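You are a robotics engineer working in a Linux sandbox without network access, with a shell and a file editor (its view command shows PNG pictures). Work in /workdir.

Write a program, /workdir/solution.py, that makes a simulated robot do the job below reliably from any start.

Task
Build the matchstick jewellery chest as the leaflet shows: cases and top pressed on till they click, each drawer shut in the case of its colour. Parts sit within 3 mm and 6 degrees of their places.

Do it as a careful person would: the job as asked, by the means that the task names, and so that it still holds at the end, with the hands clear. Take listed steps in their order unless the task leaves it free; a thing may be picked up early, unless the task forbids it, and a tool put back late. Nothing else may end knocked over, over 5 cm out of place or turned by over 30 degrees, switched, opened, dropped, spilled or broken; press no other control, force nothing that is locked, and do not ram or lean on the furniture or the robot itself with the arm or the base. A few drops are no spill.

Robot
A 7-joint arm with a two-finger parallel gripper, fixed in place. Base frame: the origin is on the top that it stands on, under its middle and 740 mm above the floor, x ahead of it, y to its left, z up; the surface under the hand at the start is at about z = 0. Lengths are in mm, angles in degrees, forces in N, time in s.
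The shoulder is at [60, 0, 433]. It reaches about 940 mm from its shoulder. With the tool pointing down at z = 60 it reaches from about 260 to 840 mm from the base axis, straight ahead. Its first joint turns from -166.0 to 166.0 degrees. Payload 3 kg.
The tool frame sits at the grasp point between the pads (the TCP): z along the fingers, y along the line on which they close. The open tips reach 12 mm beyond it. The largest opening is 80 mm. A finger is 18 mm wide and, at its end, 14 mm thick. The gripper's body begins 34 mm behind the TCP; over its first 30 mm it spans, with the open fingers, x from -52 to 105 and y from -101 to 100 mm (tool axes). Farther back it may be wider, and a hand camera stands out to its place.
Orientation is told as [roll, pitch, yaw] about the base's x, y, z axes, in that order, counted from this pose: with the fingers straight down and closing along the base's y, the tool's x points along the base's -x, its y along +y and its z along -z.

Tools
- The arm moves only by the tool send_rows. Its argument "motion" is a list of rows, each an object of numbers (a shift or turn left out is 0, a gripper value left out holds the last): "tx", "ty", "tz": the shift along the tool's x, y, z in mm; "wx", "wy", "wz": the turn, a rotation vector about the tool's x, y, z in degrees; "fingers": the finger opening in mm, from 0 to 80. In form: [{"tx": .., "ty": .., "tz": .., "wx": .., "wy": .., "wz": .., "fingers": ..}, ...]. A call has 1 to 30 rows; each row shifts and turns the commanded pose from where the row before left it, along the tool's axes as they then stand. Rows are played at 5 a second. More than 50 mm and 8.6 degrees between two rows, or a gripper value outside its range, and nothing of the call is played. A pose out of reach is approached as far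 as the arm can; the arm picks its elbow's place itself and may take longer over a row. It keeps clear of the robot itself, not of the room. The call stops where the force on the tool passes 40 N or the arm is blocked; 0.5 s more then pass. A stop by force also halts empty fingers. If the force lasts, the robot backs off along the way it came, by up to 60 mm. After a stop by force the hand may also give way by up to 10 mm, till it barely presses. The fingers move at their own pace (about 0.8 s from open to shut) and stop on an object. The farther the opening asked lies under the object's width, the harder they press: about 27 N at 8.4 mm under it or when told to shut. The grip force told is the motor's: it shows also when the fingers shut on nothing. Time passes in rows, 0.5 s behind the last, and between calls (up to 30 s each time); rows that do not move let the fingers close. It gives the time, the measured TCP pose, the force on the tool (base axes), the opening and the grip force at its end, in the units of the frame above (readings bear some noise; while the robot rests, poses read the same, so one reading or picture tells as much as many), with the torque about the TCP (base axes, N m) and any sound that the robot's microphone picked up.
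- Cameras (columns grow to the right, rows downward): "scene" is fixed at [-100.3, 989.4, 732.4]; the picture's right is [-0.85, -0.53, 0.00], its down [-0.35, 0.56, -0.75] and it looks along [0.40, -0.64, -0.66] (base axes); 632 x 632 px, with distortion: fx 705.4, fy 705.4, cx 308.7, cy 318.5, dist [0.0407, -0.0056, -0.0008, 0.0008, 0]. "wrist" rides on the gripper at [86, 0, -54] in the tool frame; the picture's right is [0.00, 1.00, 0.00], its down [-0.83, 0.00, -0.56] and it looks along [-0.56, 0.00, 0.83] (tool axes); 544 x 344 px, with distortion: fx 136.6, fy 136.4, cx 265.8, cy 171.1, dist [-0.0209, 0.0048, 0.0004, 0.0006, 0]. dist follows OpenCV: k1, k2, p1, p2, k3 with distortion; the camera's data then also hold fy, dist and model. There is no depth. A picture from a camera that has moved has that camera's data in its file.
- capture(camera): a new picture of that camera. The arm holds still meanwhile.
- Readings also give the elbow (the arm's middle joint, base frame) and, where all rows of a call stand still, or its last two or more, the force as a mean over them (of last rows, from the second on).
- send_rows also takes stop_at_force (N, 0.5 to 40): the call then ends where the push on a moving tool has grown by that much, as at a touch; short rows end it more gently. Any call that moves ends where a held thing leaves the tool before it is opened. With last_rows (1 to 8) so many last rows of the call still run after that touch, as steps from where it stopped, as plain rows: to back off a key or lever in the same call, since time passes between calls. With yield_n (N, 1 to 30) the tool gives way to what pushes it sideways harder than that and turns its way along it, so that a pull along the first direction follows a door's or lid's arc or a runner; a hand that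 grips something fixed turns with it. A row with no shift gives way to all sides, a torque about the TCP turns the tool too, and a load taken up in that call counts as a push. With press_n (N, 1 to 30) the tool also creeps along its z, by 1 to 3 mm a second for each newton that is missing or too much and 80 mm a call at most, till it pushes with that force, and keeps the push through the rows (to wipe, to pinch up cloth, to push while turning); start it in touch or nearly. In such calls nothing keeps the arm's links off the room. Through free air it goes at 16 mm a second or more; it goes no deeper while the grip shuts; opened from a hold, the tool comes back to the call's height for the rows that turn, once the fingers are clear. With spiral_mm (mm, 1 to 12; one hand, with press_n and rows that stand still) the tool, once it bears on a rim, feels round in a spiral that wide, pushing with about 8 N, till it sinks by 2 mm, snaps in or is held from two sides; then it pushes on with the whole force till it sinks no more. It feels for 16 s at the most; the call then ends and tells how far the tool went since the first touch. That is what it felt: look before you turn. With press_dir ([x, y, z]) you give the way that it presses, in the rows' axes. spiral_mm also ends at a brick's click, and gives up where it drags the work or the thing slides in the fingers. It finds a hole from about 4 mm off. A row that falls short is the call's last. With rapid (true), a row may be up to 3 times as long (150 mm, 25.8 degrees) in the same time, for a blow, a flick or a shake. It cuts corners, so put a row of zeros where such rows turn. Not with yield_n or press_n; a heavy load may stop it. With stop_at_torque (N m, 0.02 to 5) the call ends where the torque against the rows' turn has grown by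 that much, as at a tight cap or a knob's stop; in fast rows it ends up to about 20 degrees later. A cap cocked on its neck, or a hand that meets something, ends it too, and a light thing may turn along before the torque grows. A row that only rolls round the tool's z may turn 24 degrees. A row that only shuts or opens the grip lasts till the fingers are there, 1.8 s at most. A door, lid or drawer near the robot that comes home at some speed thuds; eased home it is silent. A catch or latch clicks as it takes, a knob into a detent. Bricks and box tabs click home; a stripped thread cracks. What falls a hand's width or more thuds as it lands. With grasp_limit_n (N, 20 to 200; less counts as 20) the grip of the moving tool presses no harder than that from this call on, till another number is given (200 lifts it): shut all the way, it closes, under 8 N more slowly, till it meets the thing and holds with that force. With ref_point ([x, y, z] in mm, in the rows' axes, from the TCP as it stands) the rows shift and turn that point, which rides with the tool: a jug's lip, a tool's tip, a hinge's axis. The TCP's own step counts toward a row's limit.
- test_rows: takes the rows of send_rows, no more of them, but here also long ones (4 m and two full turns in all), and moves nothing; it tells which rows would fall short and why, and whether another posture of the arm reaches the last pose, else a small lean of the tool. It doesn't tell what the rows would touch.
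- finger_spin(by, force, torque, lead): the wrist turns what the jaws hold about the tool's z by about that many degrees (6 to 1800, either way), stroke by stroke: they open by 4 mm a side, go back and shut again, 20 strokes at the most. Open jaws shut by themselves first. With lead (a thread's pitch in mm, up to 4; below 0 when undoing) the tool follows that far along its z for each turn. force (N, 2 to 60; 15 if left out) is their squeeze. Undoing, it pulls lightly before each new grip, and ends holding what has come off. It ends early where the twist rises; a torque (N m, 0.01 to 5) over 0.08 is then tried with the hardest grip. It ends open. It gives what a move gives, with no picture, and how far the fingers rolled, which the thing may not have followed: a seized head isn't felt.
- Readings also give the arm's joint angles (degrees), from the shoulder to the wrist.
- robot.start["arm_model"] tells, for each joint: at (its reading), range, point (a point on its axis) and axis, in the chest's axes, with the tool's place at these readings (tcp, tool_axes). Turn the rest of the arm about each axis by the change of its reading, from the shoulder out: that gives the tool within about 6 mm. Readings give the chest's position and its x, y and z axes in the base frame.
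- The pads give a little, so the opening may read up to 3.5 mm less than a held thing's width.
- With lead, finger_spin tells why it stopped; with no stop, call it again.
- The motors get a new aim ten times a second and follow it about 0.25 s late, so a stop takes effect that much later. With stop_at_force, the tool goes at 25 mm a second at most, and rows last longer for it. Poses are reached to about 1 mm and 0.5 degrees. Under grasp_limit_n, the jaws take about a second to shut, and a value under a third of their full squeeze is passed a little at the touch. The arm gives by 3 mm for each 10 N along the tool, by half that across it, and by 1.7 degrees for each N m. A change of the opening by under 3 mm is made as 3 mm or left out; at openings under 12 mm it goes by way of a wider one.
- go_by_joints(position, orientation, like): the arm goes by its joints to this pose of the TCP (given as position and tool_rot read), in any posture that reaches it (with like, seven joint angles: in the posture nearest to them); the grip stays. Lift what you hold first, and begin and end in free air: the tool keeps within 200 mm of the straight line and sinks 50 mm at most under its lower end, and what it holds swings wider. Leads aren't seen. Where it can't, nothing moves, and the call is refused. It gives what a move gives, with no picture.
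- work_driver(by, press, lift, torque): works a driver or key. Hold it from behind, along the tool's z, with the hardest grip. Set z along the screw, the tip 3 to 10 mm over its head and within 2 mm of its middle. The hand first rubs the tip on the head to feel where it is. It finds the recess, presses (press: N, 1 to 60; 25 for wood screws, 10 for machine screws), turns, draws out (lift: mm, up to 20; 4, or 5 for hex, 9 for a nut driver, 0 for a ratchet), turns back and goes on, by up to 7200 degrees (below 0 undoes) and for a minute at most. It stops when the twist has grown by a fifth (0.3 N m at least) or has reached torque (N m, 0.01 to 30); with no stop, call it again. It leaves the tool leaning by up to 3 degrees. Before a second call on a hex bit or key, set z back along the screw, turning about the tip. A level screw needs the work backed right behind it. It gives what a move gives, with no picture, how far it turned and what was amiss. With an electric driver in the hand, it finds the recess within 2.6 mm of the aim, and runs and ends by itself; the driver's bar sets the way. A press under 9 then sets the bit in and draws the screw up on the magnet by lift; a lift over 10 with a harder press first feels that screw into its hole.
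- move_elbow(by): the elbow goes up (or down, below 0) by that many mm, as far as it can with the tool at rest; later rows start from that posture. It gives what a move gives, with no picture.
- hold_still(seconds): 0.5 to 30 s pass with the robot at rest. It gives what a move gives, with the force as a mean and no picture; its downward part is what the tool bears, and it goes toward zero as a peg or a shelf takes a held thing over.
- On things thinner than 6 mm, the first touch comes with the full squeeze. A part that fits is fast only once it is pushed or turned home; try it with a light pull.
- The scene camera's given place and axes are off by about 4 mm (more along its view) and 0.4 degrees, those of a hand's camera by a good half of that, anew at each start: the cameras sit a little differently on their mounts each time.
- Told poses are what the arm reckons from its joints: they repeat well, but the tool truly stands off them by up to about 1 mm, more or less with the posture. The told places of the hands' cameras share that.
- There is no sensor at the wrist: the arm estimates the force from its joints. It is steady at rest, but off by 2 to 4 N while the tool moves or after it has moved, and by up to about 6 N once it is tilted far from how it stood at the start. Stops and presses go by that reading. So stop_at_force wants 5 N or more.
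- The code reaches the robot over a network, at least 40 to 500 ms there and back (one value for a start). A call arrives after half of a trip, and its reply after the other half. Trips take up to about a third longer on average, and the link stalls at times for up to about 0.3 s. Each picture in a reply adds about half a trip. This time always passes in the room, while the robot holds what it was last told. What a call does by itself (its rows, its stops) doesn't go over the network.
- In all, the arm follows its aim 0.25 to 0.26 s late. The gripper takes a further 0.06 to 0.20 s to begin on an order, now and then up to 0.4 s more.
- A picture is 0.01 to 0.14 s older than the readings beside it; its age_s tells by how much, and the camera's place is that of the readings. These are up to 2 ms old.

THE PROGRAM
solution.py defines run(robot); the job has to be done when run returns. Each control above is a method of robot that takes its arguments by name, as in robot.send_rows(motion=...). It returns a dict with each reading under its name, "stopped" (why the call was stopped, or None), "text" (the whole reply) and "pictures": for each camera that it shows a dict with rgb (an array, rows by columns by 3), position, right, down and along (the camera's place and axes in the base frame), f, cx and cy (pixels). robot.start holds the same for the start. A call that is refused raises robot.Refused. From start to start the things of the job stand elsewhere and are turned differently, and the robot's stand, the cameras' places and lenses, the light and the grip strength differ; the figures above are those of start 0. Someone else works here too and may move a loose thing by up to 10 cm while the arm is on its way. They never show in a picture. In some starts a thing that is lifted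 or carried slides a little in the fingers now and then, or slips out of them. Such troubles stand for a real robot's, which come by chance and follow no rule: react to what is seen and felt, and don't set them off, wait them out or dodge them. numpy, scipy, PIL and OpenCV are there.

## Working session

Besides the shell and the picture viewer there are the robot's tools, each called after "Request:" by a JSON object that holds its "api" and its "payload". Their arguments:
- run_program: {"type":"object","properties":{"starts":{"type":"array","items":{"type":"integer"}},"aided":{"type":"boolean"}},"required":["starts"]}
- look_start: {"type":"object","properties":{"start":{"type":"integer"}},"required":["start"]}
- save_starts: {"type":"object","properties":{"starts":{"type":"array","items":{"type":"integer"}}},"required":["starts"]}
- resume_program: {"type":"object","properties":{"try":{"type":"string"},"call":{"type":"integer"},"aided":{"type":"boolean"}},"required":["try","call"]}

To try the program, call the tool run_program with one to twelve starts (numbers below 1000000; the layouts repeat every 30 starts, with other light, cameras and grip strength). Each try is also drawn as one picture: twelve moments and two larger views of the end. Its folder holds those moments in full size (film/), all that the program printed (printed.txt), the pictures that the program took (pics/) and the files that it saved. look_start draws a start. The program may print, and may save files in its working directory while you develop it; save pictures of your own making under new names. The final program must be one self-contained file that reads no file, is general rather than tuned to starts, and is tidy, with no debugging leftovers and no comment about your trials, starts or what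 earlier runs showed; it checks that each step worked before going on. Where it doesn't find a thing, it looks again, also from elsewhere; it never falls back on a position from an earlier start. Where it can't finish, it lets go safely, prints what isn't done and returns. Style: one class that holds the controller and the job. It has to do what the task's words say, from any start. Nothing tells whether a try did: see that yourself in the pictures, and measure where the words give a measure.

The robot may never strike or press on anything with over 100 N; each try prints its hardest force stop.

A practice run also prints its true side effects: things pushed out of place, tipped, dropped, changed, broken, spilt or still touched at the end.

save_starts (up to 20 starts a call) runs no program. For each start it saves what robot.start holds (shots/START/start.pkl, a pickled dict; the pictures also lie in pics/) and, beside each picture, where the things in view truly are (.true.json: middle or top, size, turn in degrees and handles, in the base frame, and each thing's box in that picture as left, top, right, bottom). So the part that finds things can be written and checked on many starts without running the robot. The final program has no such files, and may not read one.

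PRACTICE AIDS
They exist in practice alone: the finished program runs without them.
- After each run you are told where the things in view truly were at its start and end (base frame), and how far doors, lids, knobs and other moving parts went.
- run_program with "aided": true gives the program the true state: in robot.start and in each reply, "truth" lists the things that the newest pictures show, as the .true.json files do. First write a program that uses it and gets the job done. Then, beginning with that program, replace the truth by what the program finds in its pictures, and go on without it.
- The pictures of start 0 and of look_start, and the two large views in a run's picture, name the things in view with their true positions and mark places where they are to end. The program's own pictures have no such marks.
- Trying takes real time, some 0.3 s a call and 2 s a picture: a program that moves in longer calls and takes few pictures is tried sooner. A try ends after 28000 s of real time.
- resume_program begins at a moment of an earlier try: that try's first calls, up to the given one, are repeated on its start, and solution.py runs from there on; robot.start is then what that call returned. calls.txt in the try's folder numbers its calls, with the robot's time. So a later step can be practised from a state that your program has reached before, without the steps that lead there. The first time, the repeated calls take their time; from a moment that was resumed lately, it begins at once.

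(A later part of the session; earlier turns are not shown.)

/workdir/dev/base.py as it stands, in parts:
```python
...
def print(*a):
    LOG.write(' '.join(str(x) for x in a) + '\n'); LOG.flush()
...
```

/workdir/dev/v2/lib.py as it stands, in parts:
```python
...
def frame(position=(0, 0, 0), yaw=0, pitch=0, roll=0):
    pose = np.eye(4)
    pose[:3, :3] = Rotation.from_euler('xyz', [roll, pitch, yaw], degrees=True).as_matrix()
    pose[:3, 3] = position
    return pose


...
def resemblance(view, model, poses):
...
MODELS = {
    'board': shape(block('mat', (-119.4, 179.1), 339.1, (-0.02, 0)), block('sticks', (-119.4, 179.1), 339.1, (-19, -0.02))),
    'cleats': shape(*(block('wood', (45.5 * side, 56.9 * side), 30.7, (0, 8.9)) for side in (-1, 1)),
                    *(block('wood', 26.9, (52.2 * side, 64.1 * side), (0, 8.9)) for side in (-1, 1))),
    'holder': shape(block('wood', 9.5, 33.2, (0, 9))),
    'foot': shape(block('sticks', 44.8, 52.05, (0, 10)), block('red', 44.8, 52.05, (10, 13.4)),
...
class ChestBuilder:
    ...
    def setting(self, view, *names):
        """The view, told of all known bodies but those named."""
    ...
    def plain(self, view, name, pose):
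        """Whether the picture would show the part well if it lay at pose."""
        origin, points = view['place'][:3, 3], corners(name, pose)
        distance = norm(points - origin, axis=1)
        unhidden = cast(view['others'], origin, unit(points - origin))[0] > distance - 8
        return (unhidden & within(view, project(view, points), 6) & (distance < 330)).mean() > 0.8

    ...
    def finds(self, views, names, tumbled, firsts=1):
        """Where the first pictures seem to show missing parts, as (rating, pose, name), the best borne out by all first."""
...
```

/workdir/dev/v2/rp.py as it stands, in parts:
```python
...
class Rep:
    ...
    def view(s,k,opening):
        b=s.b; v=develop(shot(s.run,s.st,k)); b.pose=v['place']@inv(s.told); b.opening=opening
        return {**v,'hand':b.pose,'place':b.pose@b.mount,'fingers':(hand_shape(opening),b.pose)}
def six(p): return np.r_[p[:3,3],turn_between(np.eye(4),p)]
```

Request:
{"api": "run_program", "payload": {"starts": [1050,1051,1052,1053,1054,1055,1056,1057,1058,1059]}}

```text
start 1050: the program ran to its end; ended at 1102 s after 619 calls; force stops 0; side effects: none; picture: runs/046_start1050/film.png
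truly, at the start (base frame, mm): red little drawer middle [328.0, 180.0, 36.0], turned -90.0 degrees; green little drawer middle [228.0, 280.0, 36.0], turned -90.0 degrees; blue little drawer middle [228.0, 180.0, 36.0], turned -90.0 degrees; yellow little drawer middle [328.0, 280.0, 36.0], turned -90.0 degrees; little mirror middle [429.0, 425.0, 60.0], turned -90.0 degrees; ring cone middle [425.0, 175.0, 45.0], turned -90.0 degrees; ring cone middle [425.0, 120.0, 45.0], turned -90.0 degrees; red drawer case middle [237.0, 705.0, 44.0], turned -90.0 degrees; green drawer case middle [367.0, 585.0, 44.0], turned -90.0 degrees; blue drawer case middle [237.0, 585.0, 44.0], turned -90.0 degrees; yellow drawer case middle [367.0, 705.0, 44.0], turned -90.0 degrees; chest top middle [425.0, 265.0, 40.0], turned -90.0 degrees; chest foot middle [287.0, 425.0, 36.0], turned -90.0 degrees; drawer work board middle [317.0, 425.0, 19.0], turned -90.0 degrees; jewellery chest leaflet middle [589.0, 406.0, 133.0], turned -88.0 degrees
truly, at the end (base frame, mm): red little drawer middle [279.0, 425.0, 58.0], turned -90.0 degrees; green little drawer middle [279.0, 425.0, 88.0], turned -90.0 degrees; blue little drawer middle [279.0, 425.0, 118.0], turned -90.0 degrees; yellow little drawer middle [279.0, 425.0, 148.0], turned -90.0 degrees; little mirror middle [306.0, 425.0, 202.0], turned -90.0 degrees; ring cone middle [276.0, 398.0, 194.0], turned -29.0 degrees; ring cone middle [276.0, 452.0, 194.0], turned 122.0 degrees; red drawer case middle [287.0, 425.0, 58.0], turned -90.0 degrees; green drawer case middle [287.0, 425.0, 88.0], turned -90.0 degrees; blue drawer case middle [287.0, 425.0, 118.0], turned -90.0 degrees; yellow drawer case middle [287.0, 425.0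, 148.0], turned -90.0 degrees; chest top middle [287.0, 425.0, 174.0], turned -90.0 degrees; chest foot middle [287.0, 425.0, 36.0], turned -90.0 degrees; drawer work board middle [317.0, 425.0, 19.0], turned -90.0 degrees; jewellery chest leaflet middle [589.0, 406.0, 133.0], turned -88.0 degrees
Trouble: the blue case slipped out of the fingers.
Trouble: the blue case slipped out of the fingers.
The chest is built.

start 1051: the program ran to its end; ended at 936 s after 516 calls; force stops 0; side effects: none; picture: runs/046_start1051/film.png
truly, at the start (base frame, mm): red little drawer middle [359.0, -34.0, 36.0], turned -135.0 degrees; green little drawer middle [360.0, 107.0, 36.0], turned -135.0 degrees; blue little drawer middle [289.0, 36.0, 36.0], turned -135.0 degrees; yellow little drawer middle [430.0, 36.0, 36.0], turned -135.0 degrees; little mirror middle [604.0, 68.0, 60.0], turned -135.0 degrees; ring cone middle [424.0, -106.0, 45.0], turned -135.0 degrees; ring cone middle [385.0, -145.0, 45.0], turned -135.0 degrees; red drawer case middle [666.0, 401.0, 44.0], turned -135.0 degrees; green drawer case middle [673.0, 225.0, 44.0], turned -135.0 degrees; blue drawer case middle [581.0, 317.0, 44.0], turned -135.0 degrees; yellow drawer case middle [758.0, 310.0, 44.0], turned -135.0 degrees; chest top middle [488.0, -43.0, 40.0], turned -135.0 degrees; jewellery chest leaflet middle [747.0, -15.0, 133.0], turned -137.0 degrees; chest foot middle [503.0, 168.0, 36.0], turned -135.0 degrees; drawer work board middle [525.0, 147.0, 19.0], turned -135.0 degrees
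truly, at the end (base frame, mm): red little drawer middle [498.0, 174.0, 58.0], turned -135.0 degrees; green little drawer middle [498.0, 174.0, 88.0], turned -135.0 degrees; blue little drawer middle [498.0, 174.0, 118.0], turned -135.0 degrees; yellow little drawer middle [498.0, 174.0, 148.0], turned -135.0 degrees; little mirror middle [517.0, 155.0, 202.0], turned -135.0 degrees; ring cone middle [477.0, 157.0, 194.0], turned -60.0 degrees; ring cone middle [516.0, 195.0, 194.0], turned 76.0 degrees; red drawer case middle [504.0, 168.0, 58.0], turned -135.0 degrees; green drawer case middle [504.0, 168.0, 88.0], turned -135.0 degrees; blue drawer case middle [504.0, 168.0, 118.0], turned -135.0 degrees; yellow drawer case middle [504.0, 168.0, 148.0], turned -135.0 degrees; chest top middle [504.0, 168.0, 174.0], turned -135.0 degrees; chest foot middle [504.0, 168.0, 36.0], turned -135.0 degrees; drawer work board middle [525.0, 147.0, 19.0], turned -135.0 degrees; jewellery chest leaflet middle [747.0, -15.0, 133.0], turned -137.0 degrees
The chest is built.

start 1052: the program ran to its end; ended at 1149 s after 603 calls; force stops 0; side effects: none; picture: runs/046_start1052/film.png
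truly, at the start (base frame, mm): red little drawer middle [328.0, 230.0, 36.0], turned -90.0 degrees; green little drawer middle [228.0, 330.0, 36.0], turned -90.0 degrees; blue little drawer middle [228.0, 230.0, 36.0], turned -90.0 degrees; yellow little drawer middle [328.0, 330.0, 36.0], turned -90.0 degrees; little mirror middle [429.0, 475.0, 60.0], turned -90.0 degrees; ring cone middle [425.0, 225.0, 45.0], turned -90.0 degrees; ring cone middle [425.0, 170.0, 45.0], turned -90.0 degrees; red drawer case middle [237.0, 755.0, 44.0], turned -90.0 degrees; green drawer case middle [367.0, 635.0, 44.0], turned -90.0 degrees; blue drawer case middle [237.0, 635.0, 44.0], turned -90.0 degrees; yellow drawer case middle [367.0, 755.0, 44.0], turned -90.0 degrees; chest top middle [425.0, 315.0, 40.0], turned -90.0 degrees; chest foot middle [287.0, 475.0, 36.0], turned -90.0 degrees; drawer work board middle [317.0, 475.0, 19.0], turned -90.0 degrees
truly, at the end (base frame, mm): red little drawer middle [278.0, 476.0, 58.0], turned -89.0 degrees; green little drawer middle [279.0, 476.0, 88.0], turned -90.0 degrees; blue little drawer middle [279.0, 476.0, 118.0], turned -89.0 degrees; yellow little drawer middle [279.0, 475.0, 148.0], turned -89.0 degrees; little mirror middle [306.0, 476.0, 202.0], turned -89.0 degrees; ring cone middle [275.0, 502.0, 194.0], turned 107.0 degrees; ring cone middle [276.0, 449.0, 194.0], turned -12.0 degrees; red drawer case middle [287.0, 476.0, 58.0], turned -90.0 degrees; green drawer case middle [287.0, 476.0, 88.0], turned -90.0 degrees; blue drawer case middle [287.0, 476.0, 118.0], turned -89.0 degrees; yellow drawer case middle [287.0, 476.0, 148.0], turned -89.0 degrees; chest top middle [287.0, 476.0, 174.0], turned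 -89.0 degrees; chest foot middle [287.0, 476.0, 36.0], turned -90.0 degrees; drawer work board middle [317.0, 475.0, 19.0], turned -90.0 degrees; jewellery chest leaflet middle [587.0, 475.0, 133.0], turned -90.0 degrees
Trouble: the left cone slipped out of the fingers.
The chest is built.

start 1053: the program ran to its end; ended at 1931 s after 1012 calls; force stops 0; side effects: none; picture: runs/046_start1053/film.png
truly, at the start (base frame, mm): red little drawer middle [328.0, 180.0, 36.0], turned -90.0 degrees; green little drawer middle [228.0, 280.0, 36.0], turned -90.0 degrees; blue little drawer middle [228.0, 180.0, 36.0], turned -90.0 degrees; yellow little drawer middle [328.0, 280.0, 36.0], turned -90.0 degrees; little mirror middle [429.0, 425.0, 60.0], turned -90.0 degrees; ring cone middle [425.0, 175.0, 45.0], turned -90.0 degrees; ring cone middle [425.0, 120.0, 45.0], turned -90.0 degrees; red drawer case middle [237.0, 705.0, 44.0], turned -90.0 degrees; green drawer case middle [367.0, 585.0, 44.0], turned -90.0 degrees; blue drawer case middle [237.0, 585.0, 44.0], turned -90.0 degrees; yellow drawer case middle [367.0, 705.0, 44.0], turned -90.0 degrees; chest top middle [425.0, 265.0, 40.0], turned -90.0 degrees; chest foot middle [287.0, 425.0, 36.0], turned -90.0 degrees; drawer work board middle [317.0, 425.0, 19.0], turned -90.0 degrees
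truly, at the end (base frame, mm): yellow little drawer middle [279.0, 425.0, 148.0], turned -90.0 degrees; little mirror middle [306.0, 425.0, 202.0], turned -90.0 degrees; ring cone middle [275.0, 399.0, 194.0], turned -24.0 degrees; ring cone middle [276.0, 452.0, 194.0], turned 135.0 degrees; chest top middle [287.0, 425.0, 174.0], turned -90.0 degrees; chest foot middle [287.0, 425.0, 36.0], turned -90.0 degrees; drawer work board middle [317.0, 425.0, 19.0], turned -90.0 degrees; jewellery chest leaflet middle [591.0, 347.0, 133.0], turned -90.0 degrees
Trouble: the yellow case slipped out of the fingers.
Trouble: the yellow case is not in sight.
The chest is built.

start 1054: the program ran to its end; ended at 884 s after 545 calls; force stops 0; side effects: none; picture: runs/046_start1054/film.png
truly, at the start (base frame, mm): red little drawer middle [328.0, 180.0, 36.0], turned -90.0 degrees; green little drawer middle [228.0, 280.0, 36.0], turned -90.0 degrees; blue little drawer middle [228.0, 180.0, 36.0], turned -90.0 degrees; yellow little drawer middle [328.0, 280.0, 36.0], turned -90.0 degrees; little mirror middle [429.0, 425.0, 60.0], turned -90.0 degrees; ring cone middle [425.0, 175.0, 45.0], turned -90.0 degrees; ring cone middle [425.0, 120.0, 45.0], turned -90.0 degrees; red drawer case middle [237.0, 705.0, 44.0], turned -90.0 degrees; green drawer case middle [367.0, 585.0, 44.0], turned -90.0 degrees; blue drawer case middle [237.0, 585.0, 44.0], turned -90.0 degrees; yellow drawer case middle [367.0, 705.0, 44.0], turned -90.0 degrees; chest top middle [425.0, 265.0, 40.0], turned -90.0 degrees; chest foot middle [287.0, 425.0, 36.0], turned -90.0 degrees; drawer work board middle [317.0, 425.0, 19.0], turned -90.0 degrees; jewellery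 chest leaflet middle [588.0, 428.0, 133.0], turned -89.0 degrees
truly, at the end (base frame, mm): red little drawer middle [279.0, 425.0, 58.0], turned -90.0 degrees; green little drawer middle [279.0, 426.0, 88.0], turned -90.0 degrees; blue little drawer middle [279.0, 426.0, 118.0], turned -90.0 degrees; yellow little drawer middle [278.0, 425.0, 148.0], turned -90.0 degrees; little mirror middle [306.0, 425.0, 202.0], turned -90.0 degrees; ring cone middle [276.0, 398.0, 194.0], turned -8.0 degrees; ring cone middle [276.0, 452.0, 194.0], turned 130.0 degrees; red drawer case middle [287.0, 425.0, 58.0], turned -90.0 degrees; green drawer case middle [287.0, 425.0, 88.0], turned -90.0 degrees; blue drawer case middle [287.0, 425.0, 118.0], turned -90.0 degrees; yellow drawer case middle [287.0, 425.0, 148.0], turned -90.0 degrees; chest top middle [287.0, 425.0, 174.0], turned -90.0 degrees; chest foot middle [287.0, 425.0, 36.0], turned -90.0 degrees; drawer work board middle [317.0, 425.0, 19.0], turned -90.0 degrees; jewellery chest leaflet middle [588.0, 428.0, 133.0], turned -89.0 degrees
The chest is built.

start 1055: the program ran to its end; ended at 1010 s after 578 calls; force stops 0; side effects: none; picture: runs/046_start1055/film.png
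truly, at the start (base frame, mm): red little drawer middle [328.0, 180.0, 36.0], turned -90.0 degrees; green little drawer middle [228.0, 280.0, 36.0], turned -90.0 degrees; blue little drawer middle [228.0, 180.0, 36.0], turned -90.0 degrees; yellow little drawer middle [328.0, 280.0, 36.0], turned -90.0 degrees; little mirror middle [429.0, 425.0, 60.0], turned -90.0 degrees; ring cone middle [425.0, 175.0, 45.0], turned -90.0 degrees; ring cone middle [425.0, 120.0, 45.0], turned -90.0 degrees; red drawer case middle [237.0, 705.0, 44.0], turned -90.0 degrees; green drawer case middle [367.0, 585.0, 44.0], turned -90.0 degrees; blue drawer case middle [237.0, 585.0, 44.0], turned -90.0 degrees; yellow drawer case middle [367.0, 705.0, 44.0], turned -90.0 degrees; chest top middle [425.0, 265.0, 40.0], turned -90.0 degrees; chest foot middle [287.0, 425.0, 36.0], turned -90.0 degrees; drawer work board middle [317.0, 425.0, 19.0], turned -90.0 degrees; jewellery chest leaflet middle [592.0, 414.0, 133.0], turned -88.0 degrees
truly, at the end (base frame, mm): red little drawer middle [278.0, 425.0, 58.0], turned -90.0 degrees; green little drawer middle [278.0, 425.0, 88.0], turned -90.0 degrees; blue little drawer middle [278.0, 426.0, 118.0], turned -90.0 degrees; yellow little drawer middle [278.0, 426.0, 148.0], turned -90.0 degrees; little mirror middle [305.0, 425.0, 202.0], turned -90.0 degrees; ring cone middle [275.0, 399.0, 194.0], turned -30.0 degrees; ring cone middle [275.0, 452.0, 194.0], turned 59.0 degrees; red drawer case middle [287.0, 425.0, 58.0], turned -90.0 degrees; green drawer case middle [287.0, 425.0, 88.0], turned -90.0 degrees; blue drawer case middle [287.0, 425.0, 118.0], turned -90.0 degrees; yellow drawer case middle [287.0, 425.0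, 148.0], turned -90.0 degrees; chest top middle [287.0, 425.0, 174.0], turned -90.0 degrees; chest foot middle [287.0, 425.0, 36.0], turned -90.0 degrees; drawer work board middle [317.0, 425.0, 19.0], turned -90.0 degrees; jewellery chest leaflet middle [592.0, 414.0, 133.0], turned -88.0 degrees
The chest is built.

start 1056: the program ran to its end; ended at 983 s after 591 calls; force stops 0; side effects: none; picture: runs/046_start1056/film.png
truly, at the start (base frame, mm): red little drawer middle [328.0, 180.0, 36.0], turned -90.0 degrees; green little drawer middle [228.0, 280.0, 36.0], turned -90.0 degrees; blue little drawer middle [228.0, 180.0, 36.0], turned -90.0 degrees; yellow little drawer middle [328.0, 280.0, 36.0], turned -90.0 degrees; little mirror middle [429.0, 425.0, 60.0], turned -90.0 degrees; ring cone middle [425.0, 175.0, 45.0], turned -90.0 degrees; ring cone middle [425.0, 120.0, 45.0], turned -90.0 degrees; red drawer case middle [237.0, 705.0, 44.0], turned -90.0 degrees; green drawer case middle [367.0, 585.0, 44.0], turned -90.0 degrees; blue drawer case middle [237.0, 585.0, 44.0], turned -90.0 degrees; yellow drawer case middle [367.0, 705.0, 44.0], turned -90.0 degrees; chest top middle [425.0, 265.0, 40.0], turned -90.0 degrees; jewellery chest leaflet middle [593.0, 424.0, 133.0], turned -90.0 degrees; chest foot middle [287.0, 425.0, 36.0], turned -90.0 degrees; drawer work board middle [317.0, 425.0, 19.0], turned -90.0 degrees
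truly, at the end (base frame, mm): red little drawer middle [279.0, 425.0, 58.0], turned -90.0 degrees; green little drawer middle [279.0, 425.0, 88.0], turned -90.0 degrees; blue little drawer middle [279.0, 425.0, 118.0], turned -90.0 degrees; yellow little drawer middle [279.0, 425.0, 148.0], turned -90.0 degrees; little mirror middle [306.0, 425.0, 202.0], turned -89.0 degrees; ring cone middle [277.0, 398.0, 194.0], turned -32.0 degrees; ring cone middle [276.0, 452.0, 194.0], turned 50.0 degrees; red drawer case middle [287.0, 425.0, 58.0], turned -90.0 degrees; green drawer case middle [287.0, 425.0, 88.0], turned -90.0 degrees; blue drawer case middle [287.0, 425.0, 118.0], turned -90.0 degrees; yellow drawer case middle [287.0, 425.0, 148.0], turned -90.0 degrees; chest top middle [287.0, 425.0, 174.0], turned -90.0 degrees; chest foot middle [287.0, 425.0, 36.0], turned -90.0 degrees; drawer work board middle [317.0, 425.0, 19.0], turned -90.0 degrees; jewellery chest leaflet middle [593.0, 424.0, 133.0], turned -90.0 degrees
The chest is built.

start 1057: the program ran to its end; ended at 960 s after 545 calls; force stops 0; side effects: none; picture: runs/046_start1057/film.png
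truly, at the start (base frame, mm): red little drawer middle [359.0, -34.0, 36.0], turned -135.0 degrees; green little drawer middle [360.0, 107.0, 36.0], turned -135.0 degrees; blue little drawer middle [289.0, 36.0, 36.0], turned -135.0 degrees; yellow little drawer middle [430.0, 36.0, 36.0], turned -135.0 degrees; little mirror middle [604.0, 68.0, 60.0], turned -135.0 degrees; ring cone middle [424.0, -106.0, 45.0], turned -135.0 degrees; ring cone middle [385.0, -145.0, 45.0], turned -135.0 degrees; red drawer case middle [666.0, 401.0, 44.0], turned -135.0 degrees; green drawer case middle [673.0, 225.0, 44.0], turned -135.0 degrees; blue drawer case middle [581.0, 317.0, 44.0], turned -135.0 degrees; yellow drawer case middle [758.0, 310.0, 44.0], turned -135.0 degrees; chest top middle [488.0, -43.0, 40.0], turned -135.0 degrees; jewellery chest leaflet middle [682.0, -80.0, 133.0], turned -133.0 degrees
truly, at the end (base frame, mm): red little drawer middle [497.0, 174.0, 58.0], turned -135.0 degrees; green little drawer middle [497.0, 174.0, 88.0], turned -135.0 degrees; blue little drawer middle [498.0, 174.0, 118.0], turned -135.0 degrees; yellow little drawer middle [498.0, 174.0, 148.0], turned -135.0 degrees; little mirror middle [517.0, 155.0, 202.0], turned -135.0 degrees; ring cone middle [476.0, 157.0, 194.0], turned -75.0 degrees; ring cone middle [515.0, 195.0, 194.0], turned 77.0 degrees; red drawer case middle [504.0, 168.0, 58.0], turned -135.0 degrees; green drawer case middle [504.0, 168.0, 88.0], turned -135.0 degrees; blue drawer case middle [504.0, 168.0, 118.0], turned -135.0 degrees; yellow drawer case middle [504.0, 168.0, 148.0], turned -135.0 degrees; chest top middle [504.0, 168.0, 174.0], turned -135.0 degrees; chest foot middle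 [504.0, 168.0, 36.0], turned -135.0 degrees; drawer work board middle [525.0, 147.0, 19.0], turned -135.0 degrees; jewellery chest leaflet middle [682.0, -80.0, 133.0], turned -133.0 degrees
Trouble: the blue drawer slipped out of the fingers.
The chest is built.

start 1058: the program ran to its end; ended at 888 s after 560 calls; force stops 0; side effects: none; picture: runs/046_start1058/film.png
truly, at the start (base frame, mm): red little drawer middle [328.0, 180.0, 36.0], turned -90.0 degrees; green little drawer middle [228.0, 280.0, 36.0], turned -90.0 degrees; blue little drawer middle [228.0, 180.0, 36.0], turned -90.0 degrees; yellow little drawer middle [328.0, 280.0, 36.0], turned -90.0 degrees; little mirror middle [429.0, 425.0, 60.0], turned -90.0 degrees; ring cone middle [425.0, 175.0, 45.0], turned -90.0 degrees; ring cone middle [425.0, 120.0, 45.0], turned -90.0 degrees; red drawer case middle [237.0, 705.0, 44.0], turned -90.0 degrees; green drawer case middle [367.0, 585.0, 44.0], turned -90.0 degrees; blue drawer case middle [237.0, 585.0, 44.0], turned -90.0 degrees; yellow drawer case middle [367.0, 705.0, 44.0], turned -90.0 degrees; chest top middle [425.0, 265.0, 40.0], turned -90.0 degrees; jewellery chest leaflet middle [589.0, 432.0, 133.0], turned -90.0 degrees; drawer work board middle [317.0, 425.0, 19.0], turned -90.0 degrees; chest foot middle [287.0, 425.0, 36.0], turned -90.0 degrees
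truly, at the end (base frame, mm): red little drawer middle [279.0, 425.0, 58.0], turned -90.0 degrees; green little drawer middle [279.0, 426.0, 88.0], turned -90.0 degrees; blue little drawer middle [279.0, 425.0, 118.0], turned -90.0 degrees; yellow little drawer middle [279.0, 426.0, 148.0], turned -90.0 degrees; little mirror middle [306.0, 425.0, 202.0], turned -90.0 degrees; ring cone middle [276.0, 452.0, 194.0], turned -11.0 degrees; ring cone middle [276.0, 398.0, 194.0], turned -7.0 degrees; red drawer case middle [287.0, 425.0, 58.0], turned -90.0 degrees; green drawer case middle [287.0, 425.0, 88.0], turned -90.0 degrees; blue drawer case middle [287.0, 425.0, 118.0], turned -90.0 degrees; yellow drawer case middle [287.0, 425.0, 148.0], turned -90.0 degrees; chest top middle [287.0, 425.0, 174.0], turned -90.0 degrees; chest foot middle [287.0, 425.0, 36.0], turned -90.0 degrees; drawer work board middle [317.0, 425.0, 19.0], turned -90.0 degrees; jewellery chest leaflet middle [589.0, 432.0, 133.0], turned -90.0 degrees
The chest is built.

start 1059: the program ran to its end; ended at 962 s after 522 calls; force stops 0; side effects: none; picture: runs/046_start1059/film.png
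truly, at the start (base frame, mm): red little drawer middle [230.0, -228.0, 36.0], turned 180.0 degrees; blue little drawer middle [230.0, -128.0, 36.0], turned 180.0 degrees; yellow little drawer middle [330.0, -228.0, 36.0], turned 180.0 degrees; little mirror middle [475.0, -329.0, 60.0], turned 180.0 degrees; ring cone middle [225.0, -325.0, 45.0], turned 180.0 degrees; ring cone middle [170.0, -325.0, 45.0], turned 180.0 degrees; red drawer case middle [755.0, -137.0, 44.0], turned 180.0 degrees; green drawer case middle [635.0, -267.0, 44.0], turned 180.0 degrees; blue drawer case middle [635.0, -137.0, 44.0], turned 180.0 degrees; yellow drawer case middle [755.0, -267.0, 44.0], turned 180.0 degrees; chest top middle [315.0, -325.0, 40.0], turned 180.0 degrees; chest foot middle [475.0, -187.0, 36.0], turned 180.0 degrees; drawer work board middle [475.0, -217.0, 19.0], turned 180.0 degrees
truly, at the end (base frame, mm): little mirror middle [475.0, -206.0, 202.0], turned -180.0 degrees; ring cone middle [502.0, -176.0, 194.0], turned -118.0 degrees; ring cone middle [448.0, -176.0, 194.0], turned -103.0 degrees; chest top middle [475.0, -187.0, 174.0], turned 180.0 degrees; chest foot middle [475.0, -187.0, 36.0], turned 180.0 degrees; drawer work board middle [475.0, -217.0, 19.0], turned 180.0 degrees; jewellery chest leaflet middle [515.0, -497.0, 133.0], turned -180.0 degrees
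The chest is built.
```

View /workdir/runs/046_start1053/film.png

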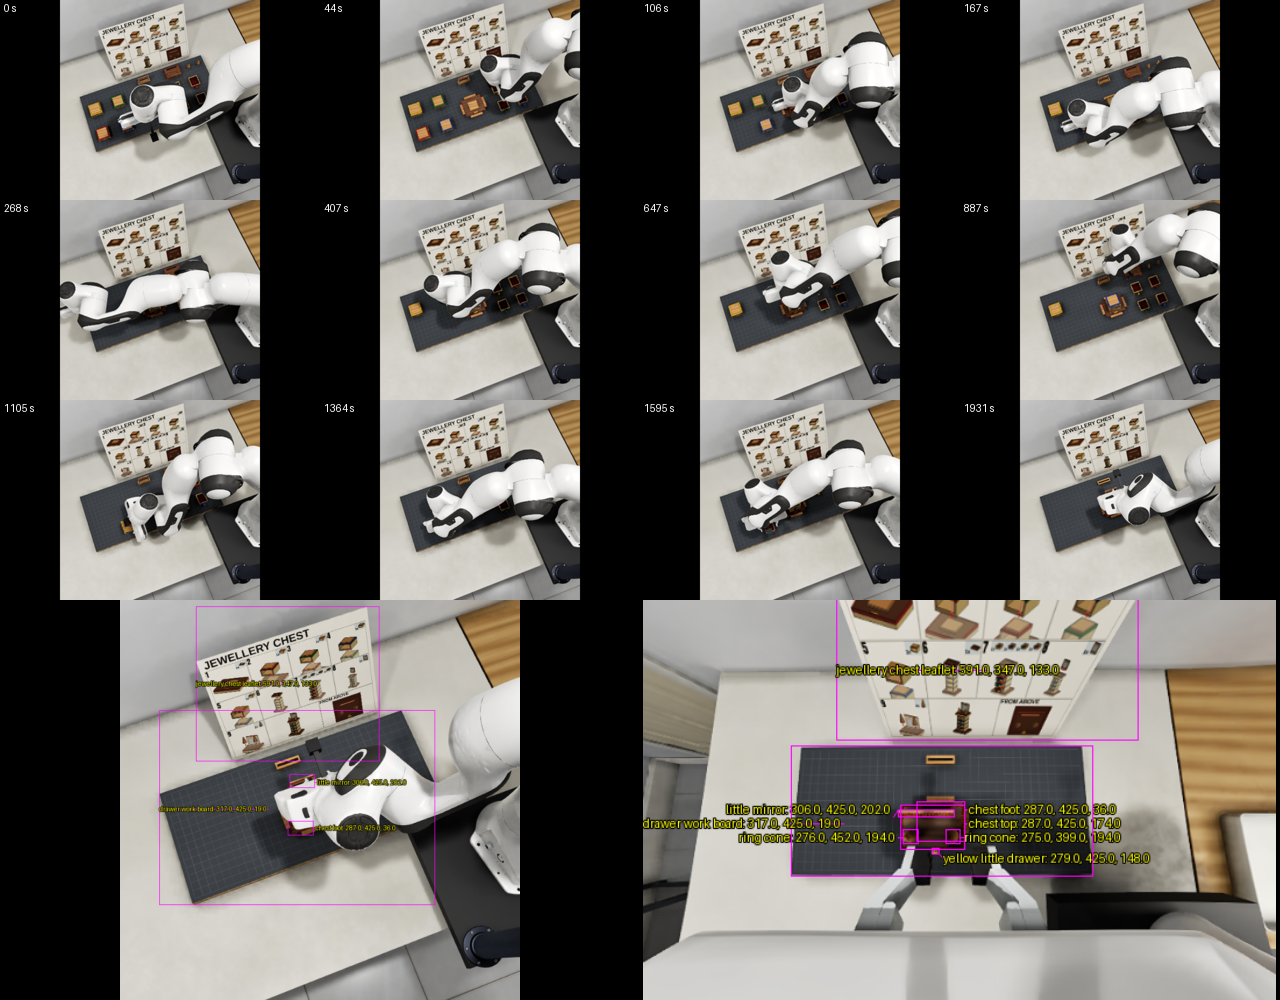

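View /workdir/runs/046_start1059/film.png

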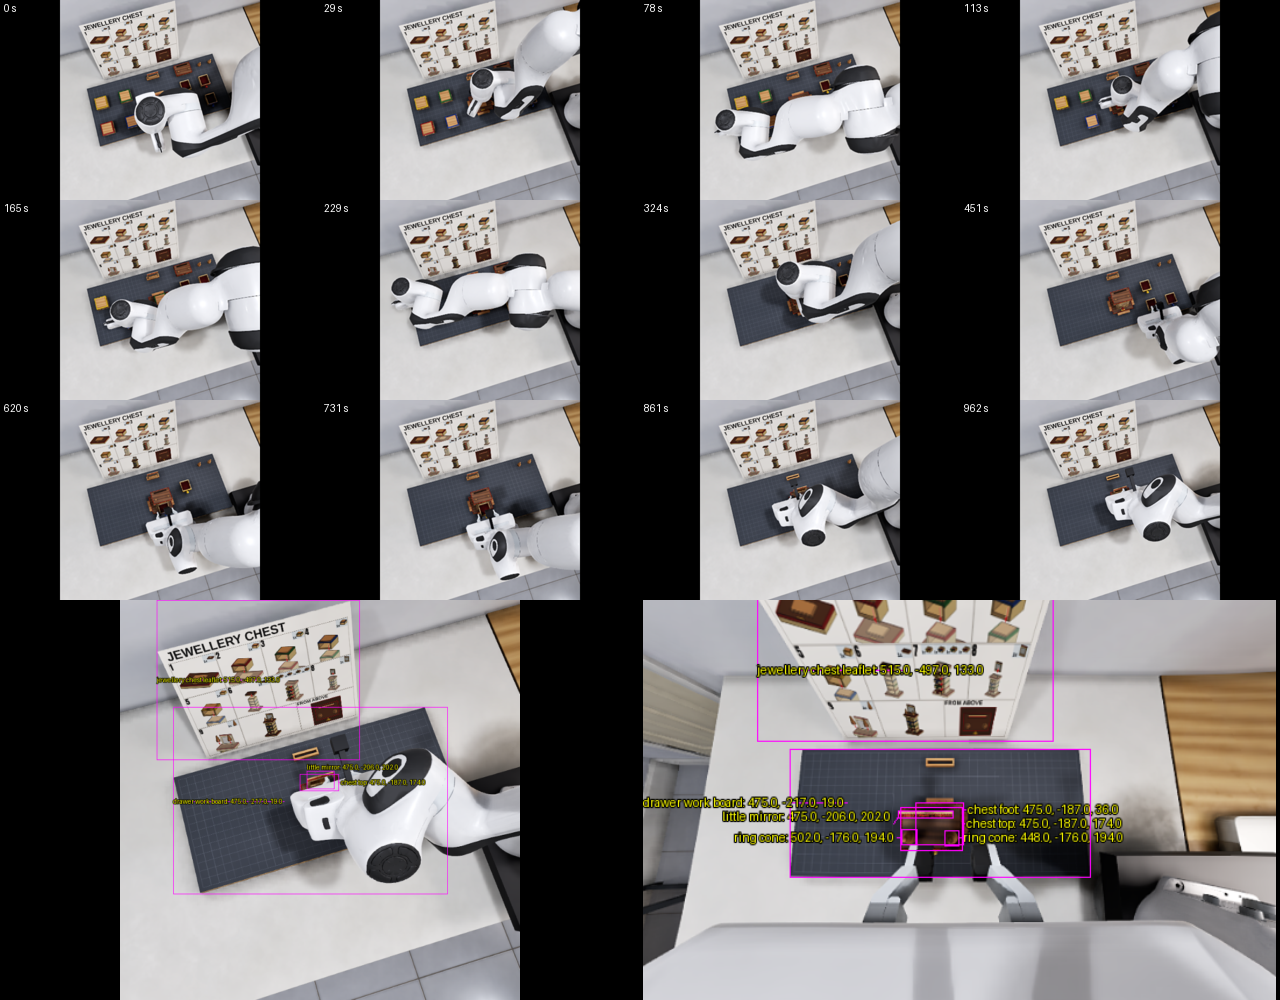

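```bash
cd /workdir/runs; ls 046_start1053/film 046_start1059/film; ls 046_start1053/pics | wc -l; ls 046_start1059/pics | wc -l; cat /workdir/dev/v2/pv.py
```

```text
046_start1053/film:
00_0s.png
01_44s.png
02_106s.png
03_167s.png
04_268s.png
05_407s.png
06_647s.png
07_887s.png
08_1105s.png
09_1364s.png
10_1595s.png
11_1931s.png

046_start1059/film:
00_0s.png
01_29s.png
02_78s.png
03_113s.png
04_165s.png
05_229s.png
06_324s.png
07_451s.png
08_620s.png
09_731s.png
10_861s.png
11_962s.png
334
148
"""pv.py RUN START from to cols scale [crop]: montage of the program's pictures between two calls"""
import sys,glob,os,cv2,numpy as np
a=sys.argv+[None]*3
fs=sorted(glob.glob('/workdir/runs/%03d_start%s/pics/*_wrist.png'%(int(a[1]),a[2])),key=lambda f:int(os.path.basename(f).split('_')[0]))
sc=float(a[6]); ims=[]
for f in fs:
    k=int(os.path.basename(f).split('_')[0])
    if int(a[3])<=k<=int(a[4]):
        im=cv2.imread(f)
        if a[7]: x0,y0,x1,y1=eval(a[7]); im=im[y0:y1,x0:x1]
        im=cv2.resize((255*(im/255)**.75).astype(np.uint8),None,fx=sc,fy=sc,interpolation=cv2.INTER_CUBIC)
        cv2.putText(im,str(k),(4,14),0,.5,(0,255,255),1); ims.append(im)
c=int(a[5])
while len(ims)%c: ims.append(ims[0]*0)
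cv2.imwrite('/workdir/tmp/a.png',np.vstack([np.hstack(ims[i:i+c]) for i in range(0,len(ims),c)]))
```

```bash
cd /workdir/dev/v2; for s in 1053 1059; do echo $s; ls /workdir/runs/046_start$s/pics/*_wrist.png | xargs -n1 basename | sort -n | cut -d_ -f1 | tr '\n' ' '; echo; done; cat rp.py
```

```text
1053
000 002 008 014 019 025 031 036 041 048 060 065 078 083 094 099 114 119 131 136 148 155 169 173 179 184 189 193 197 203 208 212 217 222 226 230 235 240 244 249 253 259 264 269 273 277 282 287 291 295 300 304 308 314 323 329 333 337 341 346 350 354 359 364 368 373 377 381 385 390 396 400 404 408 413 417 421 425 430 435 439 443 449 453 458 462 466 471 477 482 489 501 511 515 519 523 527 531 538 547 551 560 570 575 584 596 600 610 619 623 633 645 655 665 670 683 689 699 705 719 724 735 747 757 761 767 770 782 788 799 809 818 823 829 832 842 848 860 871 880 884 890 893 903 910 921 931 940 945 949 952 962 970 976 981 985 999 1005 1016 1020 1036 1041 1051 1057 1073 
1059
000 002 009 015 020 026 031 036 041 048 060 065 078 084 095 100 112 118 130 136 149 155 168 173 186 193 203 207 224 230 241 252 262 267 274 277 290 296 305 310 314 317 328 335 347 357 368 374 380 384 394 402 411 422 434 438 444 447 458 466 472 477 481 498 504 514 518 534 539 551 557 576 
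"""offline replay of a clean run's pictures"""
import sys,glob,os,json,pickle,cv2,numpy as np
from lib import *
from sv import drawn,montage
np.set_printoptions(suppress=True,precision=1,linewidth=200)
ST=pickle.load(open('/workdir/shots/0/start.pkl','rb'))
def shot(run,start,k,cam='wrist'):
    f='/workdir/runs/%03d_start%s/pics/%03d_%s'%(run,start,k,cam)
    c=json.load(open(f+'.json')); c['rgb']=cv2.imread(f+'.png')[...,::-1].copy(); return c
def numbers(run,start): return sorted(int(os.path.basename(f).split('_')[0]) for f in glob.glob('/workdir/runs/%03d_start%s/pics/*_wrist.png'%(run,start)))
class Rep:
    def __init__(s,run,start):
        s.run,s.st=run,start; s.ks=numbers(run,start)
        class R: start=ST
        s.b=b=ChestBuilder(R()); s.told=b.mount.copy()
        v=among(develop(shot(run,start,1,'scene')),[])
        places = np.mgrid[-900:900:10, -900:900:10, BOARD_TOP:BOARD_TOP + 1].reshape(3, -1).T
        b.board=b.foot=spot_board(v, places[norm(places, axis=1) < 900], 0.45)
        it=iter(s.ks[1:6]); b.travel=lambda g: True; b.picture=lambda: s.view(next(it),80)
        b.calibrate()
    def view(s,k,opening):
        b=s.b; v=develop(shot(s.run,s.st,k)); b.pose=v['place']@inv(s.told); b.opening=opening
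        return {**v,'hand':b.pose,'place':b.pose@b.mount,'fingers':(hand_shape(opening),b.pose)}
def six(p): return np.r_[p[:3,3],turn_between(np.eye(4),p)]
```

```bash
cd /workdir/dev/v2; python pv.py 46 1059 380 470 4 0.6; cp /workdir/tmp/a.png /workdir/tmp/b.png; python pv.py 46 1053 860 950 4 0.6
```

```text
(no output)
```

```bash
cd /workdir/dev/v2; python - <<'E'
import cv2,numpy as np
rows=[]
for s,ks in ((1053,(770,832,893,952)),(1059,(277,317,384,447)),(1059,(466,472,477,481))):
    ims=[]
    for k in ks:
        im=cv2.imread('/workdir/runs/046_start%d/pics/%03d_wrist.png'%(s,k))[60:300,150:390]
        im=cv2.resize((255*(im/255)**.75).astype(np.uint8),None,fx=1.5,fy=1.5,interpolation=cv2.INTER_CUBIC)
        cv2.putText(im,'%d/%d'%(s,k),(4,14),0,.5,(0,255,255),1); ims.append(im)
    rows.append(np.hstack(ims))
cv2.imwrite('/workdir/tmp/b.png',np.vstack(rows))
E
python pv.py 46 1053 148 235 4 0.7
```

```text
(no output)
```

View /workdir/tmp/b.png

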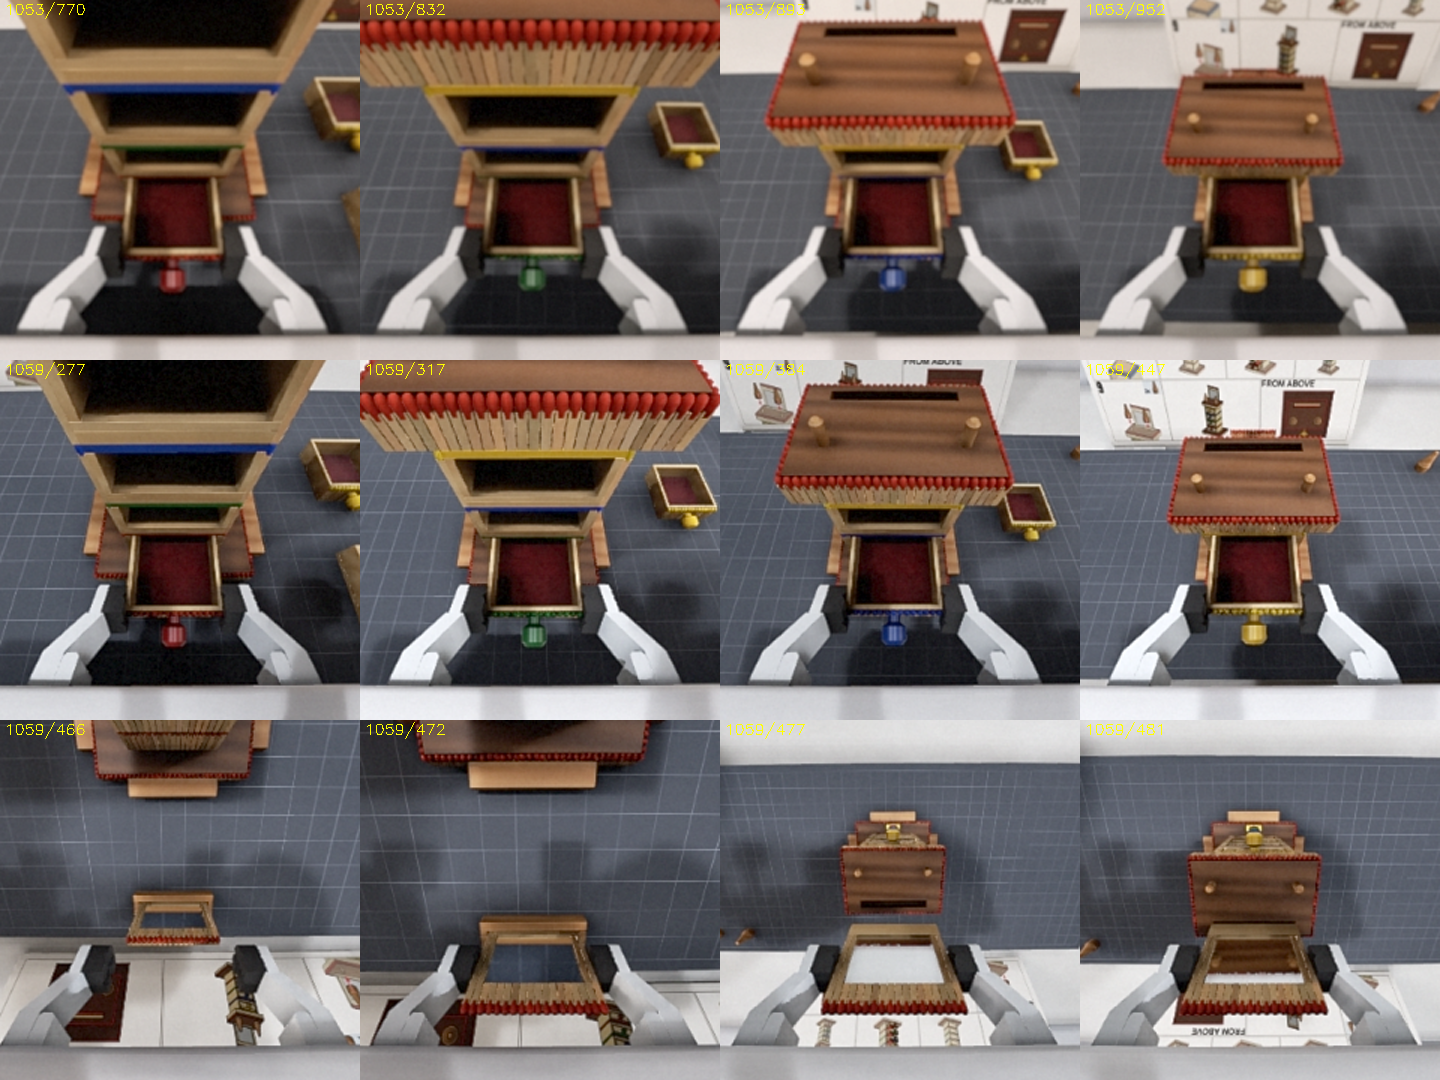

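View /workdir/tmp/a.png

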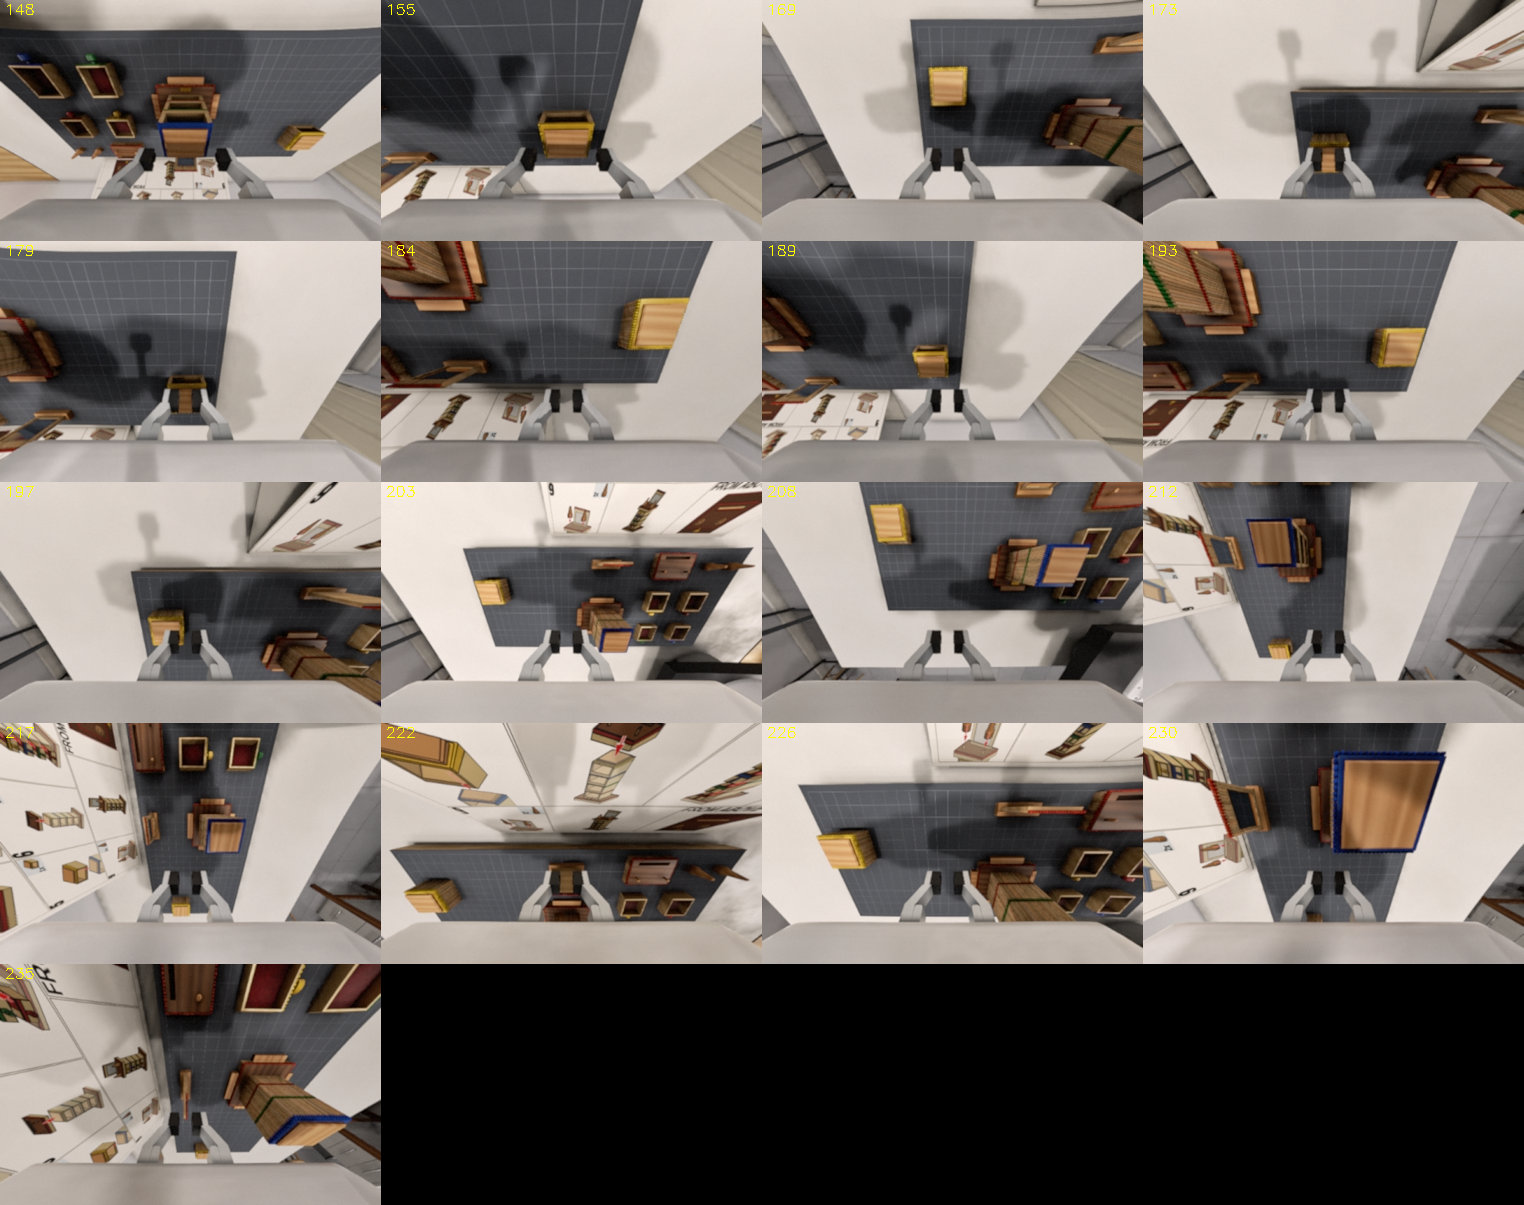

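```bash
cd /workdir/dev/v2; export OMP_NUM_THREADS=1; cat > t50.py <<'E'
from rp import *
r=Rep(46,1053); b=r.b
print(six(b.board))
for n,(x,y,z) in {'red drawer':(335,180,27),'green drawer':(235,280,27),'blue drawer':(235,180,27),'yellow drawer':(335,280,27),'top':(425,265,27),'mirror':(429,425,28),'left cone':(425,175,27),'right cone':(425,120,27)}.items(): b.loose[n]=frame((x,y,z))
b.holder=b.loose['mirror']
b.built=['foot','red case','green case','blue case']
b.lost={'yellow case':frame((367,705,60))}
v0=r.view(169,13)
print('first');
for rating,pose,name in b.finds([v0],b.lost,True)[:6]: print(round(rating,3),six(pose))
views=[r.view(k,13) for k in (173,179,184,189)]
print('examine')
for rating,pose,name in b.finds(views,b.lost,True,4)[:8]:
    print(round(rating,3),six(pose),[b.plain(b.setting(v),name,pose) for v in views],[round(float(resemblance(b.setting(v),MODELS[name],pose[None])[0]),2) for v in views])
views=[r.view(k,13) for k in (173,184,189,193)]
E
python t50.py; sed -n 160,200p /workdir/runs/046_start1053/calls.txt | tr '\n' ';'
```

```text
160 269.2 s capture;161 269.5 s test_rows;162 271.9 s send_rows;163 273.1 s hold_still;164 273.1 s capture;165 273.4 s test_rows;166 279.0 s send_rows;167 280.1 s hold_still;168 280.2 s capture;169 291.7 s test_rows;170 294.3 s send_rows;171 295.2 s move_elbow;172 296.3 s hold_still;173 296.4 s capture;174 296.7 s test_rows;175 299.1 s send_rows;176 300.0 s move_elbow;177 301.1 s hold_still;178 301.2 s capture;179 301.5 s test_rows;180 304.9 s send_rows;181 306.0 s hold_still;182 306.1 s capture;183 306.4 s test_rows;184 308.8 s send_rows;185 309.9 s hold_still;186 310.0 s capture;187 334.3 s test_rows;188 337.7 s send_rows;189 338.8 s hold_still;190 338.9 s capture;191 339.5 s test_rows;192 342.1 s send_rows;193 343.2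 s hold_still;194 343.4 s capture;195 344.0 s test_rows;196 349.0 s send_rows;197 350.1 s hold_still;198 350.2 s capture;199 350.9 s test_rows;200 354.9 s send_rows;Traceback (most recent call last):
  File "/workdir/dev/v2/t50.py", line 2, in <module>
    r=Rep(46,1053); b=r.b
  File "/workdir/dev/v2/rp.py", line 20, in __init__
    b.calibrate()
    ~~~~~~~~~~~^^
  File "/workdir/dev/v2/lib.py", line 955, in calibrate
    if self.travel(self.board @ tool((x, 0, z), yaw, pitch)):
                   ~~~~~~~~~~~^~~~~~~~~~~~~~~~~~~~~~~~~~~~~
ValueError: matmul: Input operand 0 does not have enough dimensions (has 0, gufunc core with signature (n?,k),(k,m?)->(n?,m?) requires 1)
```

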